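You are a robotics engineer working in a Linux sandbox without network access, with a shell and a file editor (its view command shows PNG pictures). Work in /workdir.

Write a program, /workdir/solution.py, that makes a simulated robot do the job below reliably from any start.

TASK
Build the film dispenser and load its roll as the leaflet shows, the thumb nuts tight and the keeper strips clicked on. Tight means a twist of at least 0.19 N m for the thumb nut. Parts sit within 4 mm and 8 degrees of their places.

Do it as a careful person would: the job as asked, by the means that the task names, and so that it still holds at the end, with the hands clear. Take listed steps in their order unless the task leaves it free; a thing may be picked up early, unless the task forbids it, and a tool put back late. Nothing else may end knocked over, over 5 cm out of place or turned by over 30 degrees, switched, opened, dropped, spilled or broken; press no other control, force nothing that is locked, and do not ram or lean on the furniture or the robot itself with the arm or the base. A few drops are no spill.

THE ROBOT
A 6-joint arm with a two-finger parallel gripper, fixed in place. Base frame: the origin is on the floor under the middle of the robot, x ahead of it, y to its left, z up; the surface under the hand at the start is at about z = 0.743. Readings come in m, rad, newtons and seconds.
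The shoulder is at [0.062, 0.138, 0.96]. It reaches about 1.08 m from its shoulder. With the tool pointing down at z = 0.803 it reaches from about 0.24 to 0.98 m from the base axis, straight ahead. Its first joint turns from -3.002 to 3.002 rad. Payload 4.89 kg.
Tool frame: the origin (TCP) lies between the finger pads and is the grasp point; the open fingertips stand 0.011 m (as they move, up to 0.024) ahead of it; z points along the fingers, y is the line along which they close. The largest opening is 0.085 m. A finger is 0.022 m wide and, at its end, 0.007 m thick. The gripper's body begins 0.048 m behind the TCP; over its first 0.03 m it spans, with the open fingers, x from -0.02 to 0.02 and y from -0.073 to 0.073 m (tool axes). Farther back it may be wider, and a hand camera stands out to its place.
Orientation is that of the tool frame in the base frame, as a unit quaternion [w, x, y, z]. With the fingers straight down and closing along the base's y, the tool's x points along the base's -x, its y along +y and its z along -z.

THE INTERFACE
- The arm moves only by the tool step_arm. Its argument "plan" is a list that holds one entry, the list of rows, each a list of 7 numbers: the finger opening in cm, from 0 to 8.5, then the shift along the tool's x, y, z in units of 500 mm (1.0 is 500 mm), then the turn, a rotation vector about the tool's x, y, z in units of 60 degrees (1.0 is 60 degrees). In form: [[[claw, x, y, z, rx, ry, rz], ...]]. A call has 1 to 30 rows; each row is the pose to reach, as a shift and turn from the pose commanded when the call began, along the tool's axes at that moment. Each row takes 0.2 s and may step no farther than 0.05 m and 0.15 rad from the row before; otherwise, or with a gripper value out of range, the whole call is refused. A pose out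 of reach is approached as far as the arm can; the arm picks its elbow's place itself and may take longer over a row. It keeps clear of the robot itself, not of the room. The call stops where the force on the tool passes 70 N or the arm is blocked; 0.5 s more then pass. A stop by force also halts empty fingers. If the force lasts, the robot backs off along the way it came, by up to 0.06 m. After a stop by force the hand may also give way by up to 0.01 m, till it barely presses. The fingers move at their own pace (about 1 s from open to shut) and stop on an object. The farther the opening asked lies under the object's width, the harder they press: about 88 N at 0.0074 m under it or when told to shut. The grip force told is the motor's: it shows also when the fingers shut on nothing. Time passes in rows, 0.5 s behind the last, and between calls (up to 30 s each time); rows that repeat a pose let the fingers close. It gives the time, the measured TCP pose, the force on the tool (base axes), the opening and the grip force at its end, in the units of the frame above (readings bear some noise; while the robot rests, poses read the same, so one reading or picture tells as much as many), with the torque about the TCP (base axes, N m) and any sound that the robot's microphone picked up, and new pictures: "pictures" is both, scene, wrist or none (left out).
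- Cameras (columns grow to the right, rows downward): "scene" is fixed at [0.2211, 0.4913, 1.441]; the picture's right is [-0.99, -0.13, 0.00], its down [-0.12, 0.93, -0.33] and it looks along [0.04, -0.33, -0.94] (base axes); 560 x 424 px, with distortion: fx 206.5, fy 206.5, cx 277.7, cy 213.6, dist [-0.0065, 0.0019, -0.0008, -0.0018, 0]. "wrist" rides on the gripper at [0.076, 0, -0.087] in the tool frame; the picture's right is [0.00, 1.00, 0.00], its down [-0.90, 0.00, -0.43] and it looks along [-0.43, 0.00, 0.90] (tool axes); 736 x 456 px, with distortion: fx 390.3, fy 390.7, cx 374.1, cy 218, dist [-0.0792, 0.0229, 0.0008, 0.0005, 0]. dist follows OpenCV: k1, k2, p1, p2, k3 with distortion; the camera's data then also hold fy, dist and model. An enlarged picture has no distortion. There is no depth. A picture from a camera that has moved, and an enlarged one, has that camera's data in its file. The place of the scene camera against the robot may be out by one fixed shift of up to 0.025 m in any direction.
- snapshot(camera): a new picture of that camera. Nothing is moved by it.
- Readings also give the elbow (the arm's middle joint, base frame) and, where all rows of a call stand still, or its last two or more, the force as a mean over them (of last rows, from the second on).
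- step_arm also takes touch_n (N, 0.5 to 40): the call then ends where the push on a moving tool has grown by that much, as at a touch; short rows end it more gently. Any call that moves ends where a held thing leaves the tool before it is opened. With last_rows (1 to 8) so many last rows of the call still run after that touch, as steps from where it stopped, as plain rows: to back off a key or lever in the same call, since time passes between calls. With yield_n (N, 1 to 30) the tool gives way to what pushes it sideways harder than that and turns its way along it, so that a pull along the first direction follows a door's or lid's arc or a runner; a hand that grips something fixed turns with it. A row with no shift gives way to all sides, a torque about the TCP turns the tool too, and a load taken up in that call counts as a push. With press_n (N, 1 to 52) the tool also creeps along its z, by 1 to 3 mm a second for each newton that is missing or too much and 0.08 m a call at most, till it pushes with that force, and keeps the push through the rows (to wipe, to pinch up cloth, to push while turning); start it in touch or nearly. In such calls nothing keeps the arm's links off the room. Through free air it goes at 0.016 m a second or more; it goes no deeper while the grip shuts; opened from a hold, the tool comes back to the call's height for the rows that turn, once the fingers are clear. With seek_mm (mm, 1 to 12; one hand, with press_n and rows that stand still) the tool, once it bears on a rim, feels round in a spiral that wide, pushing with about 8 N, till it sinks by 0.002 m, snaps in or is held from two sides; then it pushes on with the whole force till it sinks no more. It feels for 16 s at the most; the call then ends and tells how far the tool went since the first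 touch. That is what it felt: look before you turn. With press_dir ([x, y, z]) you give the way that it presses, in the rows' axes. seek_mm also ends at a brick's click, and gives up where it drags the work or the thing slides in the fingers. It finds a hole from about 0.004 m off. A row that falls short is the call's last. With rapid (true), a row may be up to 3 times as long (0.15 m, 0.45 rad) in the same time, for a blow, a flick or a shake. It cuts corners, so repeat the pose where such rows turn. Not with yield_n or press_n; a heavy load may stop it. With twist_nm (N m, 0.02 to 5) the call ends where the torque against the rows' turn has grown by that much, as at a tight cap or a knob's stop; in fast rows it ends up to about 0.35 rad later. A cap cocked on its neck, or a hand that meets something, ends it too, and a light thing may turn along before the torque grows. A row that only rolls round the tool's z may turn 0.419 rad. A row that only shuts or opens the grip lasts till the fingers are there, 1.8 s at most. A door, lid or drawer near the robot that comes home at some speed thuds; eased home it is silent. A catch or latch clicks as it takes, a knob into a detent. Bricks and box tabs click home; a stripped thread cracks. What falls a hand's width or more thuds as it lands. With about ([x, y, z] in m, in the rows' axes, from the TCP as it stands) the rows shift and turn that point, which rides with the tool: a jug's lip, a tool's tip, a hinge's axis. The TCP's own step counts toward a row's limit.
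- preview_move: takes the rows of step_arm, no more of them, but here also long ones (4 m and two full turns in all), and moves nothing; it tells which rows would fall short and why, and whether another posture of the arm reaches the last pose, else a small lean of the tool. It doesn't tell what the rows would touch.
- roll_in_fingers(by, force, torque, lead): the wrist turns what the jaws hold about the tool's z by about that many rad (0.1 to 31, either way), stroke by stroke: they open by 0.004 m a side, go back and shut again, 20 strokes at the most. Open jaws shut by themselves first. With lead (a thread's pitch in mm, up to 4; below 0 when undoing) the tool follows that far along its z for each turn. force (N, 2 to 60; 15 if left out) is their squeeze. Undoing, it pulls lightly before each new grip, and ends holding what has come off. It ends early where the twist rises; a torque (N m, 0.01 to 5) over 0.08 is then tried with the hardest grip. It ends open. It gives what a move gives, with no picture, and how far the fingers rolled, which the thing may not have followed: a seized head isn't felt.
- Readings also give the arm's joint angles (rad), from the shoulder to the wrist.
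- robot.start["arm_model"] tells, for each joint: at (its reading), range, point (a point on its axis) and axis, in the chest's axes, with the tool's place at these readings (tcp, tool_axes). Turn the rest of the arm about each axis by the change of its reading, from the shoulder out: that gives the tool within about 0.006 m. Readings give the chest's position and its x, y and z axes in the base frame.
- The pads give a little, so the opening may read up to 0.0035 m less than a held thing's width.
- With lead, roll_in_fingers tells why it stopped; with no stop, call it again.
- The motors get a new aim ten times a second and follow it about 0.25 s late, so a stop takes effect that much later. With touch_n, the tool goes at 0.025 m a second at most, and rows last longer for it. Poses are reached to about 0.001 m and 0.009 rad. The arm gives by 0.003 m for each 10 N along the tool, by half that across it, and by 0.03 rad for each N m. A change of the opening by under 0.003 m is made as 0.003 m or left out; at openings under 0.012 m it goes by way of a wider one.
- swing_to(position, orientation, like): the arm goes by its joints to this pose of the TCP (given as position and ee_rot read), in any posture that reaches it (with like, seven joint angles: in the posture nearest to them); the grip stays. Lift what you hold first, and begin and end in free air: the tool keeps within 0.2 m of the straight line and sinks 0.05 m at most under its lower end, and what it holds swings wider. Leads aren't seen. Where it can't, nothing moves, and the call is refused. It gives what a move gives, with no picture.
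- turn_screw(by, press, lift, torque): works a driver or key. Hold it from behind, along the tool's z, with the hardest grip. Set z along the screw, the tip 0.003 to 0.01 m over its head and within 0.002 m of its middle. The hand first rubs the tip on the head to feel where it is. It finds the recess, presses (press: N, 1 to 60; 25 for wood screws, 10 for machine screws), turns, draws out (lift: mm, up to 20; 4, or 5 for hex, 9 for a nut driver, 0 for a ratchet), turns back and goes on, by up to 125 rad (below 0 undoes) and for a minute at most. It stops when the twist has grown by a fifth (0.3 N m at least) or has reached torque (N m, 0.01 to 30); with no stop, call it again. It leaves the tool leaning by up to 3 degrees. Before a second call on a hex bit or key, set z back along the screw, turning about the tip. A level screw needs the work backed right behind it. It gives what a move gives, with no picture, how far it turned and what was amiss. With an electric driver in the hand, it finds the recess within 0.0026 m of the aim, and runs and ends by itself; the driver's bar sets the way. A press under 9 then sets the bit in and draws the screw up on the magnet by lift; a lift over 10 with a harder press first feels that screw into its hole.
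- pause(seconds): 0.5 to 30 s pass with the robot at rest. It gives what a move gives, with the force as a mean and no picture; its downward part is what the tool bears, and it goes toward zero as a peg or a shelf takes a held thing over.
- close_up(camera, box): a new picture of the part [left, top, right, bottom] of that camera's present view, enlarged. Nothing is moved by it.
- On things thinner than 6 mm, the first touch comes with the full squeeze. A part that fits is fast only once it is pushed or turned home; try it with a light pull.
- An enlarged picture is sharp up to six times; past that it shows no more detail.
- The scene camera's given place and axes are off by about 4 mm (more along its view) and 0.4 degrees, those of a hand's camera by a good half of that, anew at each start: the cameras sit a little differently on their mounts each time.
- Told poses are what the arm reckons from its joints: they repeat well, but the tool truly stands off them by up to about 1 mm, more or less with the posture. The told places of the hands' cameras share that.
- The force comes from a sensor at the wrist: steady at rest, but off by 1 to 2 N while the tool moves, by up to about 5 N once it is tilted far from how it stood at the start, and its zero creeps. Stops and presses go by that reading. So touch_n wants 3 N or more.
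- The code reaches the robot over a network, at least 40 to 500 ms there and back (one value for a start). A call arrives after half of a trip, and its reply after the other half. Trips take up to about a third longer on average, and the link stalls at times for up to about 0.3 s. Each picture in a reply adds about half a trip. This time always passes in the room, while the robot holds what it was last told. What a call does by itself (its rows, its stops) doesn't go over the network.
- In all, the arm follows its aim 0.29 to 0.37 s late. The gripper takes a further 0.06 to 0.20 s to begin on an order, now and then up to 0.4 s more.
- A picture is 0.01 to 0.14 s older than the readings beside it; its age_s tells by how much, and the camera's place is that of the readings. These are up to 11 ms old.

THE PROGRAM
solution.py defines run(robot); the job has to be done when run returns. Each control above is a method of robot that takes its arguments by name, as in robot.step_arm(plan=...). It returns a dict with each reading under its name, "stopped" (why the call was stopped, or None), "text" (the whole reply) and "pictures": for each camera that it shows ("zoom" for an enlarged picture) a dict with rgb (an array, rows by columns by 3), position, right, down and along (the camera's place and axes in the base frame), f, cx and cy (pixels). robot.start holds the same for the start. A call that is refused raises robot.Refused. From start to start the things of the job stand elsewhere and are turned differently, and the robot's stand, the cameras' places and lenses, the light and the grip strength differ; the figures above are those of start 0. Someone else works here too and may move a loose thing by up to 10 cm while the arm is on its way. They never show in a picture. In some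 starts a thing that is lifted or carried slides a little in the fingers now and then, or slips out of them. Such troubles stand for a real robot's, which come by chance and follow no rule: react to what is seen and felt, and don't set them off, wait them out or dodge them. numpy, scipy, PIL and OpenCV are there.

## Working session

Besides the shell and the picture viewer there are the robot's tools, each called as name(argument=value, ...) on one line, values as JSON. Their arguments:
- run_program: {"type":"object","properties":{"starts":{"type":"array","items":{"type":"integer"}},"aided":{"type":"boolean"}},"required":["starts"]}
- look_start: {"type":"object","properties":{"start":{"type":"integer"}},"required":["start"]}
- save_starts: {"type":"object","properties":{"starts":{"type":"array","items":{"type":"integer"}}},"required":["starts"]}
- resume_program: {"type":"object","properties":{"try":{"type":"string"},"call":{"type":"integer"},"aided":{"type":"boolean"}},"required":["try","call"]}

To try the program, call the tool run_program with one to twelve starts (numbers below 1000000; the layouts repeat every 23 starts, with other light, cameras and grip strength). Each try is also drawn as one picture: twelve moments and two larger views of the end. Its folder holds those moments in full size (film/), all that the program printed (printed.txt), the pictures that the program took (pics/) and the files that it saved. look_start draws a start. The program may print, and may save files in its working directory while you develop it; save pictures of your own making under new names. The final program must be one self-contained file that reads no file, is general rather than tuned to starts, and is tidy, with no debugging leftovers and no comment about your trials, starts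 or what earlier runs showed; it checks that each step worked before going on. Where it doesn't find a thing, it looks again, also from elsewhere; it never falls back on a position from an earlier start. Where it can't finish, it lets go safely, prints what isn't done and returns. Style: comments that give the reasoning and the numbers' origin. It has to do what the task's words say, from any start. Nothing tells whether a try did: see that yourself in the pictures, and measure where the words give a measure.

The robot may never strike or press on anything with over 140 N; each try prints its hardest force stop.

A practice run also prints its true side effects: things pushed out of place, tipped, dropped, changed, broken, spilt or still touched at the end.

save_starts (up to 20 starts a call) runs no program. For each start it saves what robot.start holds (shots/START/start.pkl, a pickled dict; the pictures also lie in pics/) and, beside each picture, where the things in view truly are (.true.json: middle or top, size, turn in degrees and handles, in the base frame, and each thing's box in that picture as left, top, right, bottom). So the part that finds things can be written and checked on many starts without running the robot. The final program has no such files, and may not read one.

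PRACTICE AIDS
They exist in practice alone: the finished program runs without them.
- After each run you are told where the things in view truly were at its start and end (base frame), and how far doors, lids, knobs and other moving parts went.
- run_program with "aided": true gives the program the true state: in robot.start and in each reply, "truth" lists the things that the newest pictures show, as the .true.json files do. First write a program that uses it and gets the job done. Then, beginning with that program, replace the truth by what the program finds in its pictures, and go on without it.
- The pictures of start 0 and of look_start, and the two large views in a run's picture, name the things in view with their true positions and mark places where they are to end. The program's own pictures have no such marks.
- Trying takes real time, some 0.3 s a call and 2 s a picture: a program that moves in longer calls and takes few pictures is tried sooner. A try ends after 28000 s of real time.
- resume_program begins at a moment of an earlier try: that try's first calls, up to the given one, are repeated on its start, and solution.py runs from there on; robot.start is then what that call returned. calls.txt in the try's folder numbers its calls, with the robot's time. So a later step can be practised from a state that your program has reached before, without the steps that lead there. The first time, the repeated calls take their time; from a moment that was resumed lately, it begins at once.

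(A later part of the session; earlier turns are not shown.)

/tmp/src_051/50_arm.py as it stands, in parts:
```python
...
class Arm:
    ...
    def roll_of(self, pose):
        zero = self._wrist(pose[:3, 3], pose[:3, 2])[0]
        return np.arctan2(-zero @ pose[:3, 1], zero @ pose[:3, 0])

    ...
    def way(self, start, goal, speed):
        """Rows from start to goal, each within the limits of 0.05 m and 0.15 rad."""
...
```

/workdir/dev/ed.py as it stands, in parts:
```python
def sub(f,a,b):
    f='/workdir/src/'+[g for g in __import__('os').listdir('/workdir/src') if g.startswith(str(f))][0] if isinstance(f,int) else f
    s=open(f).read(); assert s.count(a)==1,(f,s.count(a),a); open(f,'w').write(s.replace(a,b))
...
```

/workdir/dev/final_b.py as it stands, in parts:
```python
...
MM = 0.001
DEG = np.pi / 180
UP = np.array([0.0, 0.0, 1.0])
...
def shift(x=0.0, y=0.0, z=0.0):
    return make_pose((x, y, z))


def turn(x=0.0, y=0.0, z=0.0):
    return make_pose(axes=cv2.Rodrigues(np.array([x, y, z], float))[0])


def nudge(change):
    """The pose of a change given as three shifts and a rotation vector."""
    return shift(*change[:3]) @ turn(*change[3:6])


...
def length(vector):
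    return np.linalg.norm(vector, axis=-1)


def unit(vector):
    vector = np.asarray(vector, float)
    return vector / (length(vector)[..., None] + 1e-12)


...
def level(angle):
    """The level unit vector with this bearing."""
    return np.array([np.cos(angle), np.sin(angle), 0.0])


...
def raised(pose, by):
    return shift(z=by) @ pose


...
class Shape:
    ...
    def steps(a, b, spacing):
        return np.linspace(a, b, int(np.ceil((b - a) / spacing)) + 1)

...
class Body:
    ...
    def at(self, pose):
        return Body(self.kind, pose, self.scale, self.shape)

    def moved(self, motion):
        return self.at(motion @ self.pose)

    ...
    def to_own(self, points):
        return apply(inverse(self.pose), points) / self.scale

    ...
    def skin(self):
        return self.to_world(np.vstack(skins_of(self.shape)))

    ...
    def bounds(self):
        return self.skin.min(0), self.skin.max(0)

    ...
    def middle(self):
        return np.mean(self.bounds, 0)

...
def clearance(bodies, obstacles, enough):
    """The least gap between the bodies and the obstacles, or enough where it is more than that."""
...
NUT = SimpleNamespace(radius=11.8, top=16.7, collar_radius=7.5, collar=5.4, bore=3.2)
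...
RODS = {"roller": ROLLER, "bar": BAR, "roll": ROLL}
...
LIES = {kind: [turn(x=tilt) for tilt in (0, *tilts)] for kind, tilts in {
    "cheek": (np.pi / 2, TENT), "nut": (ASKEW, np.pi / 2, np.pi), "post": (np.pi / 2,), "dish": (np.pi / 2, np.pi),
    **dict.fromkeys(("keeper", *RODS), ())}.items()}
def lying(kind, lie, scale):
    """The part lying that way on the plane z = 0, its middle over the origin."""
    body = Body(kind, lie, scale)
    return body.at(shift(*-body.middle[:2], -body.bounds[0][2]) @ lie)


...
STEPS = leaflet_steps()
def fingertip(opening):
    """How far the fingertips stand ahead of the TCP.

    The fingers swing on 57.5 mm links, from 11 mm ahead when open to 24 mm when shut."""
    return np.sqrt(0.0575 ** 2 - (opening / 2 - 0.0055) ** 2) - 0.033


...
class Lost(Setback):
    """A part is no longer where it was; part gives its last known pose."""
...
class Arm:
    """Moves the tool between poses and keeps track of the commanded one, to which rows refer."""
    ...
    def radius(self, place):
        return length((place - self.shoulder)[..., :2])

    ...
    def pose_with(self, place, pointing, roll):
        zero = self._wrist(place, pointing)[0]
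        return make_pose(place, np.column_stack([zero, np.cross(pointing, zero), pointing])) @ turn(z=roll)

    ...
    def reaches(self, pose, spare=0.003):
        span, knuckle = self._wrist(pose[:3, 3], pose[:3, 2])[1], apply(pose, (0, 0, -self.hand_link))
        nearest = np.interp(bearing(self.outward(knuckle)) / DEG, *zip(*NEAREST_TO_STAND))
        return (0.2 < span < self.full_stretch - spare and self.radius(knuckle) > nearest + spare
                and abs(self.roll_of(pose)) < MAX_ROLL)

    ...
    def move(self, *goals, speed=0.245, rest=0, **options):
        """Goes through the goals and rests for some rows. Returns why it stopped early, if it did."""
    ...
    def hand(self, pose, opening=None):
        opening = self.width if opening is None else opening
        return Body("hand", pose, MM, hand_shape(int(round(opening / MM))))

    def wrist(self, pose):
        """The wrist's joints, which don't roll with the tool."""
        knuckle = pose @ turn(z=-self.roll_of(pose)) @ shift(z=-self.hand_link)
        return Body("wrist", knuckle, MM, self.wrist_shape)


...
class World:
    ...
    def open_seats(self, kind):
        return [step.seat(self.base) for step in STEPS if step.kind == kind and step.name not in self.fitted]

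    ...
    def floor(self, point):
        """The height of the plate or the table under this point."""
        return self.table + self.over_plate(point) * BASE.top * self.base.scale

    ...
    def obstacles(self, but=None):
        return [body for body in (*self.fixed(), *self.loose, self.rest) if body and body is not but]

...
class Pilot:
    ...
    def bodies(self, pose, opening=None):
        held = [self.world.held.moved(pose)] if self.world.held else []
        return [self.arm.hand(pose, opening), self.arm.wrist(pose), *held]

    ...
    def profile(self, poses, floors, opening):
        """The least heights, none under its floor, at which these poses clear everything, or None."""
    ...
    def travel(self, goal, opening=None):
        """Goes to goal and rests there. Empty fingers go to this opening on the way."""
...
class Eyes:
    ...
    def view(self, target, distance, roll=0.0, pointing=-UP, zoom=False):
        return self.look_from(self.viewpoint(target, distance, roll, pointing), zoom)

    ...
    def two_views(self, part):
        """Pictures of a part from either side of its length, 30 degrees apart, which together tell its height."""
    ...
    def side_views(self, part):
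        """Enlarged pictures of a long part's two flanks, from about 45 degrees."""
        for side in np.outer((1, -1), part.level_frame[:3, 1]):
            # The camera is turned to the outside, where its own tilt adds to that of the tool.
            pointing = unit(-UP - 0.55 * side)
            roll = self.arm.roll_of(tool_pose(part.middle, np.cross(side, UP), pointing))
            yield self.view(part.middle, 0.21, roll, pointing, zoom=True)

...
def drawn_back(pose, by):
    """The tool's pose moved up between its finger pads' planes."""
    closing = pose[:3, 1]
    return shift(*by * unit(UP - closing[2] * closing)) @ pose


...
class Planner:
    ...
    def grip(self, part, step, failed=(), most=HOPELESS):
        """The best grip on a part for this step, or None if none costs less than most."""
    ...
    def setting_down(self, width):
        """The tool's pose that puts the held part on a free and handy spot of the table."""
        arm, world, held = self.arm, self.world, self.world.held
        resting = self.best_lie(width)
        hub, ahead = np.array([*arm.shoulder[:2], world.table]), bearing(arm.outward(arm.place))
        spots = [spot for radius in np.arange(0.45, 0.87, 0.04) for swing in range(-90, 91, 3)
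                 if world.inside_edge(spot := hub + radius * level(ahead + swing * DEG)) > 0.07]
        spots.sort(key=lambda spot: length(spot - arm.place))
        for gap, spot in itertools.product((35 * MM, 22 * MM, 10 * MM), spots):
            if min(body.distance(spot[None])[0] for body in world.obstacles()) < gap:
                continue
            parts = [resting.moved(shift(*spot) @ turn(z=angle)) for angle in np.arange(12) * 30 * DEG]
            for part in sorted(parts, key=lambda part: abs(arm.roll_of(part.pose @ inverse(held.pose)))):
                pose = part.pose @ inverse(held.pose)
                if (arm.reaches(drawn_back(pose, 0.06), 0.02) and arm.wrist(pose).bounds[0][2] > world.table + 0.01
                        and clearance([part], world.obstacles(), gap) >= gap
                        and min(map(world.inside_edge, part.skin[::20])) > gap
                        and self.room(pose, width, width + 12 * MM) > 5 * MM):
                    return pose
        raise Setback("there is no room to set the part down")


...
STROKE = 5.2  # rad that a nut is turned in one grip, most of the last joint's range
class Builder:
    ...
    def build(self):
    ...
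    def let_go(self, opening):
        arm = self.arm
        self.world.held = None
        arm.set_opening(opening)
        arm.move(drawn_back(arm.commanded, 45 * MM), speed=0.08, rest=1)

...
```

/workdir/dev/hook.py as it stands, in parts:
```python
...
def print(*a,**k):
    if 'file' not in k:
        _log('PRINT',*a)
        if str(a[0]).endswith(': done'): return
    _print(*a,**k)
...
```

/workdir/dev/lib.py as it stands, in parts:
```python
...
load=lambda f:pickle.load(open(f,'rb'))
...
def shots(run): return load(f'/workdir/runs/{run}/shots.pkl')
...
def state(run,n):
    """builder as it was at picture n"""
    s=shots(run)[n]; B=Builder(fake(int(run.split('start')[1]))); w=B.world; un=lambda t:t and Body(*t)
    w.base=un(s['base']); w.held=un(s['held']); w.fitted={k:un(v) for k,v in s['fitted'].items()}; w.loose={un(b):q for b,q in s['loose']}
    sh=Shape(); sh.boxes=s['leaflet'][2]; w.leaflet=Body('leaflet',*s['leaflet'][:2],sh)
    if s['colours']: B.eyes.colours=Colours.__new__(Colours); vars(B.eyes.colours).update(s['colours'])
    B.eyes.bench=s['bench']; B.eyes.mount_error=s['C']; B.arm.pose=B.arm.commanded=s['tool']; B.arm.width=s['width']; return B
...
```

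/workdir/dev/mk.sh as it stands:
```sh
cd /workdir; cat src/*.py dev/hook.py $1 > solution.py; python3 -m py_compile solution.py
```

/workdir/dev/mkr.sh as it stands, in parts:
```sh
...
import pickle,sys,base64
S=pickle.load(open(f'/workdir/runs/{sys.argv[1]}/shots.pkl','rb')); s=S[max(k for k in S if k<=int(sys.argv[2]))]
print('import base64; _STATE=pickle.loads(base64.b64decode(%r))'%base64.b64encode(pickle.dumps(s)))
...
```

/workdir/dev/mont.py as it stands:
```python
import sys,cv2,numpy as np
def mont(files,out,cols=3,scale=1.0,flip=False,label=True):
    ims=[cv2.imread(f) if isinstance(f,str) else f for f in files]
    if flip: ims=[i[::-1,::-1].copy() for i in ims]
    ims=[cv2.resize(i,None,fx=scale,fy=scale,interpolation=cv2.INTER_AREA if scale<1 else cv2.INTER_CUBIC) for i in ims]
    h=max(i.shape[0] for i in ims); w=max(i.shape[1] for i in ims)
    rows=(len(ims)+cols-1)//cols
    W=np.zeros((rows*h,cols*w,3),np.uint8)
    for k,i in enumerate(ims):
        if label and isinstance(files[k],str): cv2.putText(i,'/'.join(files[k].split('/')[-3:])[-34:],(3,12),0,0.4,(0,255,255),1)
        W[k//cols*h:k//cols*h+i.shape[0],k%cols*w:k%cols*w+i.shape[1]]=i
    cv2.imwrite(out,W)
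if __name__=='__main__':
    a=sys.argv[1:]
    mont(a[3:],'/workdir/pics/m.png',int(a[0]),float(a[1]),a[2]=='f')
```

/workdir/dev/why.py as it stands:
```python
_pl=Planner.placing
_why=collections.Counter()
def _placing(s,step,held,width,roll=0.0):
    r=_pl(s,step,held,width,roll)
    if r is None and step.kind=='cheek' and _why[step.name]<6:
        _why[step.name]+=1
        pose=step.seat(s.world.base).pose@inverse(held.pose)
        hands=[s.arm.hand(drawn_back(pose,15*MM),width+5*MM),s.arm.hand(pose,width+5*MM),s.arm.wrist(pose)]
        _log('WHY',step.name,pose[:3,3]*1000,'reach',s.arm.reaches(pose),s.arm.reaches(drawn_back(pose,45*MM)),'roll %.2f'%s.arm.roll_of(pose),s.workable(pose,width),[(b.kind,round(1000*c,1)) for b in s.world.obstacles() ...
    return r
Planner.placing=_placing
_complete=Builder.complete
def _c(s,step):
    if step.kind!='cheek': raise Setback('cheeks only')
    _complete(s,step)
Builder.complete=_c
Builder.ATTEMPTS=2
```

View /workdir/pics/m.png

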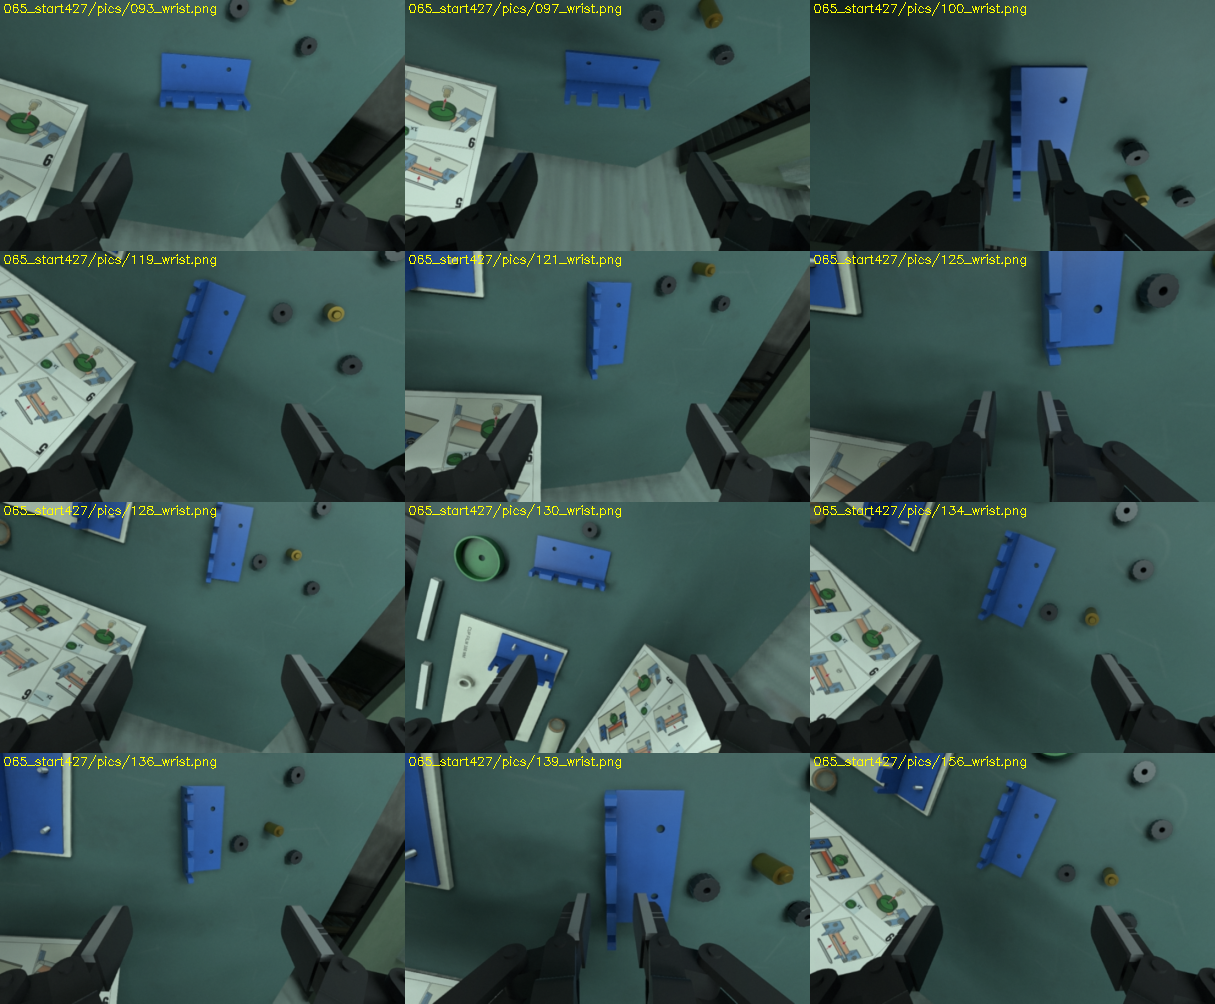

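```bash
cd /workdir && cat dev/ed.py && python3 - <<'E'
exec(open('dev/ed.py').read())
sub(70,'''        spots.sort(key=lambda spot: length(spot - arm.place))
''','''        spots.sort(key=lambda spot: length(spot - arm.place))
        # The last joint turns a little under half a turn each way. A cheek fits one way round only, so it is
        # left a quarter turn off that joint's middle, where it can be taken from either side.
        roll = np.pi / 2 if held.kind == "cheek" else 0.0
''')
sub(70,'''            for part in sorted(parts, key=lambda part: abs(arm.roll_of(part.pose @ inverse(held.pose)))):''','''            for part in sorted(parts, key=lambda part: abs(abs(arm.roll_of(part.pose @ inverse(held.pose))) - roll)):''')
E
sh dev/mk.sh dev/why.py; cat src/50_arm.py
```

```text
def sub(f,a,b):
    f='/workdir/src/'+[g for g in __import__('os').listdir('/workdir/src') if g.startswith(str(f))][0] if isinstance(f,int) else f
    s=open(f).read(); assert s.count(a)==1,(f,s.count(a),a); open(f,'w').write(s.replace(a,b))
def between(f,a,b,new):
    """replace from the start of a up to the start of b (b=None: to the end)"""
    f='/workdir/src/'+[g for g in __import__('os').listdir('/workdir/src') if g.startswith(str(f))][0] if isinstance(f,int) else f
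    s=open(f).read(); assert s.count(a)==1,(f,s.count(a),a); i=s.index(a); j=len(s) if b is None else s.index(b,i+1)
    open(f,'w').write(s[:i]+new+s[j:])
# --------------------------------------------------------------------------
# The arm.
# --------------------------------------------------------------------------

WIDE_OPEN = 0.085
ROW_TIME = 0.2
HARDEST_PRESS = 52  # N, the most that step_arm takes
MAX_ROLL = 2.85  # of the last joint, which ends at 2.96 rad
# The robot's stand has a mast at its right rear. The arm meets it 80 degrees to the right, and the
# elbow does as the hand is drawn in on the left. These are bearings (degrees) and the wrist's least
# distance from the first joint there (m), as preview_move gives them, with 20 mm to spare.
NEAREST_TO_STAND = ((-79, 2.0), (-78, 0.2), (46, 0.2), (56, 0.36), (75, 0.42), (130, 0.54))


class Setback(Exception):
    """A step didn't work out; the caller may look again and retry."""


class Lost(Setback):
    """A part is no longer where it was; part gives its last known pose."""

    def __init__(self, message, part):
        super().__init__(message)
        self.part = part


class Arm:
    """Moves the tool between poses and keeps track of the commanded one, to which rows refer."""

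    def __init__(self, robot):
        self.robot = robot
        model = robot.start["arm_model"]
        points, axes = np.array(model["point"]), np.array(model["axis"])
        self.shoulder = points[0] + robot.start["chest position"]
        self.full_stretch = sum(length(np.cross(points[b] - points[a], axes[1])) for a, b in ((1, 3), (3, 4)))
        self.side_offset = (points[5] - points[0]) @ axes[1]
        self.wrist_link = abs((points[6] - points[5]) @ axes[5])
        self.hand_link = (model["tcp"] - points[5]) @ axes[6]
        self.opening = min(robot.start["width"], WIDE_OPEN)
        self.force_zero, self.twist_zero, self.held_width, self.sounds = np.zeros(3), 0.0, 0.0, []
        self.wrist_shape = Shape()
        self.wrist_shape.box((-60, -60 - self.side_offset / MM, -60), (60 + self.wrist_link / MM, 60, 60))
        self.note(robot.start)
        self.commanded = self.pose

    def note(self, reply):
        w, x, y, z = reply["ee_rot"]
        self.pose = make_pose(reply["position"], Rotation.from_quat([x, y, z, w]).as_matrix())
        self.force = np.array(reply.get("mean force", reply["force"])) - self.force_zero
        self.twist = reply["moment"][2] - self.twist_zero
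        self.width, self.grip_force = reply["width"], reply["gripper_force"]
        self.squeezing = self.grip_force > 5
        self.sounds += [line for line in reply["text"].splitlines() if line.startswith("heard")]
        return reply

    @property
    def place(self):
        return self.pose[:3, 3]

    def outward(self, place):
        return unit((place - self.shoulder) * (1, 1, 0))

    def radius(self, place):
        return length((place - self.shoulder)[..., :2])

    def _wrist(self, place, pointing):
        """The tool's x axis with the last joint at zero, and the span from shoulder to wrist."""
        knuckle = place - self.hand_link * pointing - self.shoulder
        swing = bearing(knuckle) - np.arcsin(min(self.side_offset / length(knuckle[:2]), 1))
        zero = unit(np.cross(level(swing + np.pi / 2), pointing))
        wrist = knuckle + self.wrist_link * zero
        return zero, np.hypot(wrist @ level(swing), wrist[2])

    def pose_with(self, place, pointing, roll):
        zero = self._wrist(place, pointing)[0]
        return make_pose(place, np.column_stack([zero, np.cross(pointing, zero), pointing])) @ turn(z=roll)

    def roll_of(self, pose):
        zero = self._wrist(pose[:3, 3], pose[:3, 2])[0]
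        return np.arctan2(-zero @ pose[:3, 1], zero @ pose[:3, 0])

    def reaches(self, pose, spare=0.003):
        span, knuckle = self._wrist(pose[:3, 3], pose[:3, 2])[1], apply(pose, (0, 0, -self.hand_link))
        nearest = np.interp(bearing(self.outward(knuckle)) / DEG, *zip(*NEAREST_TO_STAND))
        return (0.2 < span < self.full_stretch - spare and self.radius(knuckle) > nearest + spare
                and abs(self.roll_of(pose)) < MAX_ROLL)

    def between(self, start, goal, shares):
        """Poses on the straight way; the last joint turns evenly, so it never meets its ends."""
        first, last = self.roll_of(start), self.roll_of(goal)
        return [self.pose_with((1 - s) * start[:3, 3] + s * goal[:3, 3],
                               unit((1 - s) * start[:3, 2] + s * goal[:3, 2]), (1 - s) * first + s * last)
                for s in shares]

    def way(self, start, goal, speed):
        """Rows from start to goal, each within the limits of 0.05 m and 0.15 rad."""
        count = int(np.ceil(length(goal[:3, 3] - start[:3, 3]) / min(speed * ROW_TIME, 0.049))) or 1
        while True:
            poses = self.between(start, goal, np.arange(count + 1) / count)
            worst = max(length(rotation_vector(inverse(a) @ b)) for a, b in zip(poses, poses[1:]))
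            if worst < 0.14:
                return poses[1:]
            count = int(count * worst / 0.14) + 1

    def send(self, steps, openings=None, **options):
        """One step_arm call; each step is a shift and a rotation vector from the commanded pose.

        Returns why the arm stopped early, if it did."""
        openings = openings or [self.opening] * len(steps)
        # Rows are carried out to 0.1 mm; rounding them here keeps the bookkeeping exact.
        steps = np.round(steps, 4)
        plan = np.column_stack([100 * np.array(openings), steps[:, :3] / 0.5, steps[:, 3:] / (60 * DEG)])
        reply = self.note(self.robot.step_arm(plan=[plan.tolist()], **options))
        self.opening, self.commanded = openings[-1], self.commanded @ nudge(steps[-1])
        self.reconcile()
        return reply["stopped"] or ("a row fell short" if "out of reach" in reply["text"] else None)

    def rows(self, poses, openings=None, **options):
        steps = [inverse(self.commanded) @ pose for pose in poses]
        return self.send([[*step[:3, 3], *rotation_vector(step)] for step in steps], openings, **options)

    def rolling(self, roll, pace, place):
        """Steps that take the TCP to a place close by and then turn the last joint to roll, by pace (rad) a row."""
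        angle, aside = roll - self.roll_of(self.commanded), apply(inverse(self.commanded), place)
        return [[*aside, 0, 0, part] for part in np.linspace(0, angle, int(np.ceil(abs(angle) / pace)) + 1)]

    def reconcile(self):
        """Takes the commanded pose from the readings where a stop or a press has changed it.

        The arm gives by 0.3 mm per newton along the tool and half that across it. Differences
        within its dead band (0.6 mm, 0.007 rad) say nothing."""
        give = self.pose[:3, :3].T @ self.force * (0.15 * MM, 0.15 * MM, 0.3 * MM)
        error = inverse(self.commanded) @ self.pose @ shift(*-give * (length(self.force) > 3))
        moved, turned = error[:3, 3], rotation_vector(error)
        self.commanded = self.commanded @ nudge([*moved * (np.abs(moved) > 0.8 * MM),
                                                 *turned * (np.abs(turned) > 0.008)])

    def move(self, *goals, speed=0.245, rest=0, **options):
        """Goes through the goals and rests for some rows. Returns why it stopped early, if it did."""
        poses = [self.commanded]
        for goal in goals:
            poses += self.way(poses[-1], goal, speed)
        poses = poses[1:] + poses[-1:] * rest
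        while poses:
            # A call has 30 rows, and a rotation vector flips over at half a turn.
            count = sum(1 for _ in itertools.takewhile(
                lambda pose: length(rotation_vector(inverse(self.commanded) @ pose)) < 2.4, poses[:30]))
            stopped = self.rows(poses[:count], **options)
            if stopped:
                return stopped
            poses = poses[count:]
        return None

    def settle(self, goal):
        """Goes to goal as exactly as the dead band allows."""
        self.move(goal, speed=0.05, rest=1)
        for _ in range(3):
            error = goal[:3, 3] - self.place
            if length(error[:2]) < 0.45 * MM:
                break
            self.move(shift(*error[:2]) @ self.commanded, rest=1)

    def set_opening(self, opening):
        self.rows([self.commanded] * 2, [float(np.clip(opening, 0, WIDE_OPEN))] * 2)

    def tare(self):
        """Takes the present force and twist, read at rest in free air, as zero."""
        self.force_zero, self.force = self.force_zero + self.force, np.zeros(3)
        self.twist_zero, self.twist = self.twist_zero + self.twist, 0.0

    def hand(self, pose, opening=None):
        opening = self.width if opening is None else opening
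        return Body("hand", pose, MM, hand_shape(int(round(opening / MM))))

    def wrist(self, pose):
        """The wrist's joints, which don't roll with the tool."""
        knuckle = pose @ turn(z=-self.roll_of(pose)) @ shift(z=-self.hand_link)
        return Body("wrist", knuckle, MM, self.wrist_shape)
```

```bash
cd /workdir && grep -n "LIES" src/*.py | head; sed -n '/^def lying/,/^def /p;/^LIES/,/^$/p;/^def upright/,/^def /p' src/*.py; ls -d runs/0[5-6]*/shots.pkl | sed 's/.*runs\///;s/\/shots.pkl//' | awk -F_start '{print $2%23, $0}' | sort -n | awk '{a[$1]=$2} END{for(k in a) printf "%s:%s ",k,a[k]}'; ls dev/*.py | tr '\n' ' '
```

```text
src/30_parts.py:141:LIES = {kind: [turn(x=tilt) for tilt in (0, *tilts)] for kind, tilts in {
src/45_finding.py:210:    for kind in LIES:
src/45_finding.py:284:        fits = [fit_lying(kind, lie, place, scale, views, others, True) for lie in LIES[kind]
src/45_finding.py:303:        flat, margin = max((fit_lying(kind, lie, place, scale, views, others) for lie in LIES[kind]), key=merit), 0.1
src/45_finding.py:379:            for lie in LIES[kind]:
src/55_world.py:127:        low = 0.022 if world.held and world.all_found(*LIES) else 0.065
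LIES = {kind: [turn(x=tilt) for tilt in (0, *tilts)] for kind, tilts in {
    "cheek": (np.pi / 2, TENT), "nut": (ASKEW, np.pi / 2, np.pi), "post": (np.pi / 2,), "dish": (np.pi / 2, np.pi),
    **dict.fromkeys(("keeper", *RODS), ())}.items()}

def lying(kind, lie, scale):
    """The part lying that way on the plane z = 0, its middle over the origin."""
    body = Body(kind, lie, scale)
    return body.at(shift(*-body.middle[:2], -body.bounds[0][2]) @ lie)


def upright(part):
def upright(part):
    return part.kind in RODS or part.pose[2, 2] > 0.9


class Step(collections.namedtuple("Step", "name kind place angle")):
    """A part's place on the base, in the kit's millimetres, and its turn there."""

    def seat(self, base):
        return Body(self.kind, base.pose @ shift(*np.array(self.place) * base.scale) @ turn(z=self.angle), base.scale)

    def holds(self, base, part):
        """Whether the part is seated, well within the task's 4 mm and 8 degrees. A nut may still be up on its stud."""
        error = inverse(self.seat(base).pose) @ part.pose
        axes = (0,) if self.kind in RODS else (2,) if self.kind in ROUND else (0, 2)
        return (length(error[:2, 3]) < 3 * MM and -3 * MM < error[2, 3] < (10 if self.kind == "nut" else 3) * MM
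                and upright(part) and all(abs(error[k, k]) > np.cos(5 * DEG) for k in axes))


def leaflet_steps():
0:064_start414 1:057_start369 2:064_start370 3:054_start371 4:064_start418 5:054_start373 6:054_start374 7:054_start375 9:060_start400 10:060_start401 11:060_start402 12:060_start403 13:066_start427 14:060_start405 15:060_start406 16:060_start407 17:064_start247 18:064_start363 19:051_start364 20:051_start365 21:064_start412 22:063_start413 dev/cal1.py dev/cal2.py dev/col.py dev/common.py dev/det1.py dev/det2.py dev/dims.py dev/dragtest.py dev/drop.py dev/ed.py dev/exp_common.py dev/final_a.py dev/final_b.py dev/hook.py dev/ktest.py dev/lay.py dev/lib.py dev/m1.py dev/m10.py dev/m11.py dev/m2.py dev/m3.py dev/m4.py dev/m5.py dev/m6.py dev/m7.py dev/m8.py dev/m9.py dev/maptest.py dev/mont.py dev/nutsonly.py dev/nuttest.py dev/nuttest2.py dev/nuttest3.py dev/plan1.py dev/restore.py dev/resume5.py dev/t1.py dev/t10.py dev/t11.py dev/t12.py dev/t13.py dev/t2.py dev/t20.py dev/t21.py dev/t3.py dev/t4.py dev/t5.py dev/t6.py dev/t7.py dev/t8.py dev/t9.py dev/why.py 
```

```bash
cd /workdir && cat > dev/dry.py <<'E'
# planning-only dry run: python3 dev/dry.py seed0 seed1 [layouts]
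import sys; sys.path.insert(0,'/workdir/dev')
from lib import *
import lib, os, traceback
cv2.setNumThreads(1)
CACHE='/workdir/dev/dry.pkl'
if not os.path.exists(CACHE):
    D={}
    for f in sorted(glob.glob('/workdir/runs/0[4-9]*/shots.pkl')):
        run=f.split('/')[-2]; st=int(run.split('start')[1])
        try: S=load(f)
        except Exception: continue
        for n,s in S.items():
            if s.get('outline') is not None and not s['fitted'] and len(s['loose'])==15 and min(q for _,q in s['loose'])>0.3:
                D[st%23]=(run,n,s); break
    pickle.dump(D,open(CACHE,'wb')); print(sorted(D))
D=load(CACHE)
def send(s,steps,openings=None,**o):
    s.n+=1; s.rows_n+=len(steps)
    assert len(steps)<=30
    for st in steps[::3]+steps[-1:]:
        p=s.commanded@nudge(np.array(st))
        if not s.reaches(p,-0.004) and abs(s.roll_of(p))<2.84: s.bad.append('unreach')
    s.commanded=s.pose=s.commanded@nudge(np.array(steps[-1])); s.opening=(openings or [s.opening])[-1]
    s.width=max(s.opening,s.block); s.squeezing=s.opening<s.block
Arm.send=send
Eyes.look=lambda s,zoom=False:None
def inspect(s,part):
    s.two_views(part)
    if part.kind=='keeper': list(s.side_views(part))
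    return part
Eyes.inspect=inspect
def displaced(w,part,rng,far=0.1):
    for _ in range(200):
        m=shift(*part.middle+rng.uniform(0.03,far)*level(rng.uniform(0,7)))@turn(z=rng.uniform(-1,1)*(0.6 if part.kind in RODS else 3.2))@shift(*-part.middle)
        q=part.moved(m); q=q.at(raised(q.pose,w.table-q.bounds[0][2]))
        if min(map(w.inside_edge,q.skin[::20]))>0.015 and clearance([q],w.obstacles(part),0.01)>=0.01 and 0.3<length(q.middle[:2]-(0.062,0.138))<0.96: return q
    return part
def last_look(s,part):
    if s.rng.random()<0.15:
        q=displaced(s.world,part,s.rng); del s.world.loose[part]; s.world.loose[q]=0.9; raise Lost('moved',part)
    s.arm.block=s.B.grip.width; return part
Eyes.last_look=last_look
Eyes.search=lambda s,k,near:s.view(np.array([*near[:2],s.world.table]),0.4,0)
Eyes.locate_base=lambda s,*a:True
Eyes.locate_held=lambda s,p:s.world.held.moved(s.arm.pose)
Eyes.locate_seat=lambda s,step,*a:step.seat(s.world.base)
Eyes.sees_fitted=lambda s,*a:True
def lower(s,goal): s.arm.move(goal); return 0
Builder.lower=lower
Builder.seat=lambda s,*a:True
def screw(s,step):
    arm,seat=s.arm,step.seat(s.world.base); width=2*NUT.radius*seat.scale; arm.block=0
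    pose=arm.pose_with(seat.place+(8*seat.scale+fingertip(width))*UP,-UP,-STROKE/2)
    s.pilot.travel(raised(pose,30*MM),width+9*MM); arm.move(pose)
    c=min(clearance([arm.hand(arm.pose_with(arm.place,-UP,r),width+7*MM),arm.wrist(pose)],[s.world.leaflet],0.01) for r in np.linspace(-2.6,2.6,14))
    if c<0.002: arm.bad.append('nut-leaflet %.0f'%(c*1000))
    s.let_go(width+9*MM); return True
Builder.screw_down=screw
_sd=Builder.set_down
def set_down(s):
    before=set(s.world.loose); _sd(s); w=s.world; s.arm.block=0; s.downs+=1
    part,=set(w.loose)-before
    z=part.pose[:3,2]; tilt=np.arccos(np.clip(z[2],-1,1))
    if part.kind not in RODS and tilt>0.01:
        to=0 if tilt<{'keeper':40,'post':20}.get(part.kind,55)*DEG else np.pi/2 if tilt<135*DEG else np.pi
        q=part.moved(shift(*part.middle)@turn(*unit(np.cross(UP,z))*(to-tilt))@shift(*-part.middle))
        del w.loose[part]; w.loose[q.at(raised(q.pose,w.table-q.bounds[0][2]))]=0.9
Builder.set_down=set_down
_pk=Builder.pick
def pick(s,g): s.arm.block=0; _pk(s,g)
Builder.pick=pick
def make(lay,seed):
    run,n,s=D[lay]; lib.shots=lambda r:{n:s}
    B=lib.state(run,n); w=B.world; w.outline=s['outline']; rng=B.eyes.rng=np.random.default_rng([lay,seed]); B.eyes.B=B
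    a=B.arm; a.n=a.rows_n=0; a.block=0; a.bad=[]; B.downs=0; B.eyes.set_up=lambda:None
    if seed:
        for _ in range(100):
            b=w.base.at(shift(*rng.uniform(-1,1,2)*0.012)@w.base.pose@turn(z=rng.uniform(-14,6)*DEG))
            if clearance([b],[*w.loose,w.leaflet],0.003)>=0.003: w.base=b; break
    return B
if __name__=='__main__':
  for seed in range(int(sys.argv[1]),int(sys.argv[2])):
    for lay in [int(v) for v in sys.argv[3:]] or sorted(D):
        B=make(lay,seed); said=[]; lib.print=lambda *a:said.append(str(a[0])); t=time.time()
        try: B.build()
        except Setback as e: said.append('FAIL '+str(e))
        except Exception: said.append('FAIL '+traceback.format_exc()[-500:])
        said=collections.Counter(m for m in said+B.arm.bad if not m.endswith(': moved'))
        print(lay,seed,'rows',B.arm.rows_n,'downs',B.downs,'t %.0f'%(time.time()-t),dict(said) or '',flush=True)
E
export OMP_NUM_THREADS=1 OPENBLAS_NUM_THREADS=1; timeout 550 python3 dev/dry.py 1 2 13 0 4
```

```text
[0, 1, 2, 3, 4, 5, 6, 7, 9, 10, 11, 12, 13, 14, 15, 16, 17, 18, 19, 20, 21, 22]
13 1 rows 1819 downs 1 t 28 
0 1 rows 1607 downs 0 t 12 {'post: no post was found': 10, 'FAIL post: giving up': 1}
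4 1 rows 1875 downs 0 t 24 
```

```bash
cd /workdir && python3 - <<'E'
s=open('dev/dry.py').read()
s=s.replace("len(s['loose'])==15 and","sorted(b[0] for b,_ in s['loose'])==sorted(t.kind for t in STEPS) and")
open('dev/dry.py','w').write(s)
E
rm dev/dry.pkl; export OMP_NUM_THREADS=1 OPENBLAS_NUM_THREADS=1; python3 dev/dry.py 0 0; (python3 dev/dry.py 1 5 > dev/dry_a.txt 2>&1 &) ; python3 dev/dry.py 5 9 > dev/dry_b.txt 2>&1; sleep 60; grep -h '{' dev/dry_?.txt
```

```text
[0, 1, 2, 3, 4, 5, 6, 7, 9, 10, 11, 12, 13, 14, 15, 16, 17, 18, 19, 20, 21, 22]
Still running in the background as job /tmp/bash_jobs.1000/4f16998484e9 (pid 22965).
```

```bash
cd /workdir && wc -l dev/dry_?.txt; grep -h '{' dev/dry_?.txt
```

```text
  46 dev/dry_a.txt
  47 dev/dry_b.txt
  93 total
5 1 rows 1803 downs 1 t 27 {'left cheek: the cheek slipped out of the fingers': 1}
9 1 rows 1772 downs 1 t 33 {'left cheek: the cheek slipped out of the fingers': 1}
5 2 rows 1827 downs 1 t 26 {'left cheek: the cheek slipped out of the fingers': 1}
9 2 rows 1882 downs 1 t 37 {'left cheek: the cheek slipped out of the fingers': 1}
0 3 rows 145 downs 0 t 7 {'right cheek: there is no free way': 10, 'FAIL right cheek: giving up': 1}
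5 5 rows 1752 downs 1 t 25 {'left cheek: the cheek slipped out of the fingers': 1}
9 5 rows 1961 downs 2 t 37 {'left cheek: the cheek slipped out of the fingers': 1}
0 6 rows 143 downs 0 t 7 {'right cheek: there is no free way': 10, 'FAIL right cheek: giving up': 1}
5 6 rows 1856 downs 1 t 25 {'left cheek: the cheek slipped out of the fingers': 1}
9 6 rows 1840 downs 2 t 38 {'left cheek: the cheek slipped out of the fingers': 1}
0 7 rows 142 downs 0 t 7 {'right cheek: there is no free way': 10, 'FAIL right cheek: giving up': 1}
```

```bash
cd /workdir && cat > dev/dry2.py <<'E'
import sys; sys.path.insert(0,'/workdir/dev')
from dry import *
import lib
B=make(int(sys.argv[1]),int(sys.argv[2])); B.ATTEMPTS=3
def P(*a):
    print(*a)
    if not str(a[0]).endswith(': moved'):
        print(' <- '.join(f'{f.name}:{f.lineno}' for f in traceback.extract_tb(sys.exc_info()[2])[::-1]))
        w=B.world; print(' tool',B.arm.place,B.arm.pose[:3,2],'roll %.2f'%B.arm.roll_of(B.arm.pose),'w',B.arm.width,'held',w.held and w.held.kind, 'near',[(b.kind,round(c*1000,1)) for b in w.obstacles() if (c:=clearance(B.pilot.bodies(B.arm.pose),[b],0.03))<0.03])
        tb=sys.exc_info()[2]
        while tb.tb_next: tb=tb.tb_next
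        L=tb.tb_frame.f_locals
        if tb.tb_frame.f_code.co_name=='route':
            g=L['goal']; print(' goal',g[:3,3],g[:3,2],'roll %.2f'%B.arm.roll_of(g),L['opening'])
            for i,(p,fl) in enumerate(zip(L['poses'],L['floors'])):
                if B.pilot.profile([p],[fl],L['opening']) is None: print('  blocked',i,len(L['poses']),p[:3,3],'roll %.3f'%B.arm.roll_of(p),B.arm.reaches(p))
lib.print=P
try: B.build()
except Setback as e: print(e)
E
export OMP_NUM_THREADS=1; python3 dev/dry2.py 0 3 | head -30; python3 dev/dry2.py 5 1 | head
```

```text
right cheek: there is no free way
route:143 <- travel:150 <- set_down:153 <- set_down:62 <- bring:69 <- do:53 <- persist:44
 tool [0.456 0.686 0.832] [-0.  0. -1.] roll 0.28 w 0.0042013231667422804 held cheek near []
 goal [0.422 0.633 0.806] [ 0.726 -0.419 -0.545] roll -2.97 None
  blocked 28 29 [0.422 0.633 0.806] roll -2.966 False
right cheek: there is no free way
route:143 <- travel:150 <- set_down:153 <- set_down:62 <- bring:69 <- do:53 <- persist:44
 tool [0.456 0.686 0.832] [-0.  0. -1.] roll 0.28 w 0.0042013231667422804 held cheek near []
 goal [0.422 0.633 0.806] [ 0.726 -0.419 -0.545] roll -2.97 None
  blocked 28 29 [0.422 0.633 0.806] roll -2.966 False
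right cheek: there is no free way
route:143 <- travel:150 <- set_down:153 <- set_down:62 <- bring:69 <- do:53 <- persist:44
 tool [0.456 0.686 0.832] [-0.  0. -1.] roll 0.28 w 0.0042013231667422804 held cheek near []
 goal [0.422 0.633 0.806] [ 0.726 -0.419 -0.545] roll -2.97 None
  blocked 28 29 [0.422 0.633 0.806] roll -2.966 False
right cheek: giving up
left cheek: the cheek slipped out of the fingers
check_hold:174 <- leg:166 <- travel:157 <- set_down:153 <- set_down:62 <- bring:69 <- do:53 <- persist:44
 tool [0.456 0.706 0.831] [ 0. -0. -1.] roll -0.15 w 0.085 held None near []
front left nut: moved
front right nut: moved
front bar: moved
post: moved
```

```bash
cd /workdir && pkill -f dev/dry.py; python3 - <<'E'
exec(open('dev/ed.py').read())
sub(70,'''        roll = np.pi / 2 if held.kind == "cheek" else 0.0
''','''        roll = np.pi / 2 if held.kind == "cheek" and resting.pose[2, 2] > 0.999 else 0.0
''')
sub(70,'''                if (arm.reaches(drawn_back(pose, 0.06), 0.02) and arm.wrist(pose).bounds[0][2] > world.table + 0.01
''','''                if (all(arm.reaches(near, 0.02) for near in (pose, raised(pose, 0.03), drawn_back(pose, 0.06)))
                        and arm.wrist(pose).bounds[0][2] > world.table + 0.01
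''')
s=open('dev/dry.py').read()
s=s.replace("and not s['fitted']","and not s['fitted'] and not s['held']")
open('dev/dry.py','w').write(s)
E
cat > /tmp/q.py <<'E'
import sys; sys.path.insert(0,'/workdir/dev')
from dry import *
for k,(run,n,s) in sorted(D.items()): print(k,run,n,[(b[0],round(b[1][2,2],2)) for b,q in s['loose'] if b[0] not in RODS and b[1][2,2]<0.99])
_b=Planner.best_lie
def bl(s,w):
    r=_b(s,w); print('lie',r.kind,r.pose[2,2],(r.pose@inverse(s.world.held.pose))[2,:3]); return r
Planner.best_lie=bl
B=make(0,3); B.build()
E
rm dev/dry.pkl; python3 /tmp/q.py
```

```text
[0, 1, 2, 3, 4, 6, 7, 10, 11, 12, 13, 14, 15, 16, 17, 18, 19, 20, 21, 22]
0 064_start414 62 [('cheek', np.float64(0.0))]
1 057_start369 53 []
2 064_start370 54 []
3 054_start371 58 []
4 064_start418 102 []
6 054_start374 54 []
7 054_start375 58 []
10 060_start401 53 []
11 060_start402 52 []
12 060_start403 52 []
13 066_start427 52 []
14 060_start405 52 []
15 060_start406 58 []
16 060_start407 58 []
17 064_start247 56 []
18 064_start363 56 []
19 051_start364 54 []
20 051_start365 54 []
21 064_start412 53 []
22 051_start367 53 []
lie cheek 0.838670567945424 [ 0.     0.839 -0.545]
rear right nut: moved
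film roll: moved
```

```bash
cd /workdir && python3 - <<'E'
s=open('dev/dry.py').read()
a=s.index("        for n,s in S.items():"); b=s.index("    pickle.dump(D")
s=s[:a]+'''        first=[(n,s) for n,s in S.items() if s.get('outline') is not None and not s['fitted'] and not s['held'] and len(s['loose'])>10]
        if not first: continue
        n,s=first[0]; s=dict(s); need=collections.Counter(t.kind for t in STEPS); L=[]
        for m,t in S.items():
            if m>=n:
                for b,q in sorted(t['loose'],key=lambda e:-e[1]):
                    if q>0.3 and need[b[0]] and not any(o[0]==b[0] and length(o[1][:3,3]-b[1][:3,3])<0.02 for o,_ in L): L.append((b,q)); need[b[0]]-=1
        if len(L)==15: s['loose']=L; D[st%23]=(run,n,s)
'''+s[b:]
s=s.replace('''def last_look(s,part):
    if s.rng.random()<0.15:
        q=displaced(s.world,part,s.rng); del''','''def fallen(w,part,rng):
    lies=LIES[part.kind]+([turn(x=np.pi/2),turn(x=np.pi)] if part.kind=='keeper' else [])
    seat=w.open_seats(part.kind)[0].place
    for _ in range(200):
        u=rng.random(); at=u*seat+(1-u)*part.middle+rng.uniform(0,0.06)*level(rng.uniform(0,7))
        q=lying(part.kind,lies[rng.integers(len(lies))],part.scale).moved(shift(*at[:2],w.floor(at))@turn(z=rng.uniform(0,7)))
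        if min(map(w.inside_edge,q.skin[::20]))>0.005 and clearance([q.at(raised(q.pose,0.001))],w.obstacles(part),0.0005)>=0.0005 and 0.3<length(q.middle[:2]-(0.062,0.138))<0.98: return q
    return part
def last_look(s,part):
    if s.rng.random()<0.15:
        q=(fallen if FALL else displaced)(s.world,part,s.rng); s.B.last=q; del''')
s=s.replace("CACHE='/work","FALL=int(os.environ.get('FALL',0))\nCACHE='/work")
s=s.replace("said.append('FAIL '+str(e))","said.append('FAIL '+str(e)+(' %s z%.2f at %s r%.2f'%(B.last.kind,B.last.pose[2,2],np.round(B.world.base.to_own(B.last.middle)),B.arm.radius(B.last.middle)) if hasattr(B,'last') else ''))")
open('dev/dry.py','w').write(s)
E
rm dev/dry.pkl; export OMP_NUM_THREADS=1 OPENBLAS_NUM_THREADS=1; python3 dev/dry.py 0 0; (FALL=1 python3 dev/dry.py 1 4 > dev/dry_a.txt 2>&1 &) ; python3 dev/dry.py 5 9 > dev/dry_b.txt 2>&1; grep -h '{' dev/dry_?.txt
```

```text
[0, 1, 2, 3, 4, 5, 6, 7, 9, 10, 11, 12, 13, 14, 15, 16, 17, 18, 19, 20, 21, 22]
Still running in the background as job /tmp/bash_jobs.1000/25d0a3e1e6d1 (pid 23247).
```

```bash
cd /workdir; sleep 570; wc -l dev/dry_?.txt; grep -h '{' dev/dry_?.txt
```

```text
  43 dev/dry_a.txt
  48 dev/dry_b.txt
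  91 total
3 1 rows 2362 downs 5 t 28 {'right keeper: no grip was found to fit it in': 1}
11 1 rows 2352 downs 6 t 26 {'right keeper: no grip was found to fit it in': 1}
12 1 rows 3706 downs 15 t 53 {'right keeper: no grip was found to fit it in': 1}
13 1 rows 4870 downs 27 t 70 {'right keeper: no grip was found to fit it in': 4}
15 1 rows 2499 downs 6 t 28 {'right keeper: no grip was found to fit it in': 1}
21 1 rows 257 downs 0 t 5 {"right cheek: the cheek can't be got at": 9, 'FAIL right cheek: giving up cheek z-0.81 at [62. 21. 29.] r0.76': 1}
0 2 rows 313 downs 0 t 6 {"right cheek: the cheek can't be got at": 10, 'FAIL right cheek: giving up cheek z-0.81 at [-219.   79.   20.] r0.69': 1}
1 2 rows 2524 downs 7 t 26 {'right keeper: no grip was found to fit it in': 1}
3 2 rows 314 downs 0 t 4 {"right cheek: the cheek can't be got at": 10, 'FAIL right cheek: giving up cheek z-0.81 at [-304.  155.   19.] r0.86': 1}
17 2 rows 315 downs 0 t 4 {"right cheek: the cheek can't be got at": 10, 'FAIL right cheek: giving up cheek z-0.81 at [-343.   40.   18.] r0.75': 1}
20 2 rows 7719 downs 52 t 41 {'left keeper: no grip was found to fit it in': 1, 'right keeper: no grip was found to fit it in': 6, 'FAIL right keeper: giving up keeper z0.00 at [249.  84.   6.] r0.81': 1}
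```

```bash
cd /workdir; sleep 575
```

```text
(no output)
```

```bash
cd /workdir; sleep 575; wc -l dev/dry_?.txt; grep '{' dev/dry_?.txt
```

```text
  66 dev/dry_a.txt
  88 dev/dry_b.txt
 154 total
dev/dry_a.txt:3 1 rows 2362 downs 5 t 28 {'right keeper: no grip was found to fit it in': 1}
dev/dry_a.txt:11 1 rows 2352 downs 6 t 26 {'right keeper: no grip was found to fit it in': 1}
dev/dry_a.txt:12 1 rows 3706 downs 15 t 53 {'right keeper: no grip was found to fit it in': 1}
dev/dry_a.txt:13 1 rows 4870 downs 27 t 70 {'right keeper: no grip was found to fit it in': 4}
dev/dry_a.txt:15 1 rows 2499 downs 6 t 28 {'right keeper: no grip was found to fit it in': 1}
dev/dry_a.txt:21 1 rows 257 downs 0 t 5 {"right cheek: the cheek can't be got at": 9, 'FAIL right cheek: giving up cheek z-0.81 at [62. 21. 29.] r0.76': 1}
dev/dry_a.txt:0 2 rows 313 downs 0 t 6 {"right cheek: the cheek can't be got at": 10, 'FAIL right cheek: giving up cheek z-0.81 at [-219.   79.   20.] r0.69': 1}
dev/dry_a.txt:1 2 rows 2524 downs 7 t 26 {'right keeper: no grip was found to fit it in': 1}
dev/dry_a.txt:3 2 rows 314 downs 0 t 4 {"right cheek: the cheek can't be got at": 10, 'FAIL right cheek: giving up cheek z-0.81 at [-304.  155.   19.] r0.86': 1}
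dev/dry_a.txt:17 2 rows 315 downs 0 t 4 {"right cheek: the cheek can't be got at": 10, 'FAIL right cheek: giving up cheek z-0.81 at [-343.   40.   18.] r0.75': 1}
dev/dry_a.txt:20 2 rows 7719 downs 52 t 41 {'left keeper: no grip was found to fit it in': 1, 'right keeper: no grip was found to fit it in': 6, 'FAIL right keeper: giving up keeper z0.00 at [249.  84.   6.] r0.81': 1}
dev/dry_a.txt:22 2 rows 3366 downs 13 t 29 {'right keeper: no grip was found to fit it in': 1}
dev/dry_a.txt:5 3 rows 3305 downs 12 t 31 {'right keeper: no grip was found to fit it in': 2}
dev/dry_a.txt:11 3 rows 267 downs 0 t 4 {"right cheek: the cheek can't be got at": 9, 'FAIL right cheek: giving up cheek z-0.81 at [-431.   -9.   21.] r0.70': 1}
dev/dry_a.txt:12 3 rows 3068 downs 8 t 28 {'right keeper: no grip was found to fit it in': 1}
dev/dry_a.txt:17 3 rows 4538 downs 23 t 44 {'right keeper: no grip was found to fit it in': 4}
dev/dry_a.txt:19 3 rows 5545 downs 30 t 38 {'right keeper: no grip was found to fit it in': 4}
```

```bash
cd /workdir; cat > /tmp/q.py <<'E'
import sys; sys.path.insert(0,'/workdir/dev')
from dry import *
_b=Planner.setting_down
def bl(s,w):
    g=_b(s,w); h=s.world.held; r=h.moved(g); print('lie',r.kind,'from %.0f'%(np.arccos(h.moved(s.arm.pose).pose[2,2])/DEG),'to %.0f'%(np.arccos(min(1,r.pose[2,2]))/DEG),'pick tool',s.arm.pose[2,:3],'down tool',g[2,:3],'part z-row',r.pose[2,:3]); return g
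Planner.setting_down=bl
B=make(int(sys.argv[1]),int(sys.argv[2])); B.ATTEMPTS=3
try: B.build()
except Setback: pass
E
FALL=1 python3 /tmp/q.py 20 2; FALL=1 python3 /tmp/q.py 13 1; grep -n "^KEEPER\|^CHEEK\|^TENT\|^ASKEW" -B1 -A1 src/30_parts.py; python3 - <<'E'
import json,glob,collections
c=collections.Counter()
for f in glob.glob('/workdir/shots/*/pics/*scene*.true.json'):
    d=json.load(open(f)); d=d if isinstance(d,list) else d.get('things',d)
    for t in d: c[t['name'],round(t.get('tilt',0)/10)*10]+=1
print(c)
E
```

```text
rear left nut: moved
lie nut from nan to 87 pick tool [ 0.695 -0.    -0.719] down tool [-0.755  0.    -0.656] part z-row [-0.999 -0.     0.052]
lie nut from 90 to 0 pick tool [ 0.695 -0.    -0.719] down tool [-0.719 -0.    -0.695] part z-row [ 0. -0.  1.]
front bar: moved
left keeper: moved
lie keeper from 90 to 42 pick tool [-0. -0. -1.] down tool [-0.    -0.743 -0.669] part z-row [-0.     0.669  0.743]
left keeper: moved
lie keeper from 90 to 42 pick tool [-0.  0. -1.] down tool [-0.     0.743 -0.669] part z-row [-0.     0.669  0.743]
lie keeper from 90 to 42 pick tool [-0.  0. -1.] down tool [-0.     0.743 -0.669] part z-row [0.    0.669 0.743]
lie keeper from 90 to 42 pick tool [-0.  0. -1.] down tool [-0.     0.743 -0.669] part z-row [0.    0.669 0.743]
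lie keeper from 90 to 42 pick tool [ 0.  0. -1.] down tool [-0.     0.743 -0.669] part z-row [0.    0.669 0.743]
left keeper: no grip was found to fit it in
lie cheek from nan to 0 pick tool [-0.208 -0.    -0.978] down tool [-0.208 -0.    -0.978] part z-row [0. 0. 1.]
rear right nut: moved
rear right nut: moved
rear right nut: moved
12-# The wall stands on the foot's edge at -y. Each slot has a place along x and a floor.
13:CHEEK = SimpleNamespace(half_length=61.7, half_width=29.93, foot=4.2, wall=7.42, top=42.8, hole_x=31.75,
14-                        hole_y=14.05, hole_radius=3.43, roller_slot=19.65, roller_floor=20.2,
--
21-# A keeper has a pocket underneath that takes the top of a cheek's wall.
22:KEEPER = SimpleNamespace(half_length=65.05, half_width=6.55, top=11.9, pocket=3.7)
23-POST = SimpleNamespace(radius=8.4, shoulder=29.6, pin_radius=4.75, top=35.5)
--
138-# foot and its wall, a nut on those of its collar and its knurl. A keeper's lies all look alike from above.
139:TENT = np.pi + np.arctan2(CHEEK.top - CHEEK.foot, 2 * CHEEK.half_width - CHEEK.wall)
140:ASKEW = np.arctan2(NUT.collar, NUT.radius - NUT.collar_radius)
141-LIES = {kind: [turn(x=tilt) for tilt in (0, *tilts)] for kind, tilts in {
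Counter({('thumb nut', 0): 106, ('side cheek', 0): 56, ('keeper strip', 0): 56, ('cradle roller', 0): 52, ('guide bar', 0): 52, ('dispenser base', 0): 28, ('cup dish', 0): 28, ('dish post', 0): 26, ('narrow film roll', 0): 24, ('cradle roller', 10): 3, ('narrow film roll', 20): 2, ('guide bar', 70): 1, ('narrow film roll', 140): 1, ('guide bar', 180): 1, ('guide bar', 40): 1, ('guide bar', 20): 1, ('narrow film roll', 10): 1, ('cradle roller', 90): 1})/tmp/q.py:5: RuntimeWarning: invalid value encountered in arccos
  g=_b(s,w); h=s.world.held; r=h.moved(g); print('lie',r.kind,'from %.0f'%(np.arccos(h.moved(s.arm.pose).pose[2,2])/DEG),'to %.0f'%(np.arccos(min(1,r.pose[2,2]))/DEG),'pick tool',s.arm.pose[2,:3],'down tool',g[2,:3],'part z-row',r.pose[2,:3]); return g
/tmp/q.py:5: RuntimeWarning: invalid value encountered in arccos
  g=_b(s,w); h=s.world.held; r=h.moved(g); print('lie',r.kind,'from %.0f'%(np.arccos(h.moved(s.arm.pose).pose[2,2])/DEG),'to %.0f'%(np.arccos(min(1,r.pose[2,2]))/DEG),'pick tool',s.arm.pose[2,:3],'down tool',g[2,:3],'part z-row',r.pose[2,:3]); return g
```

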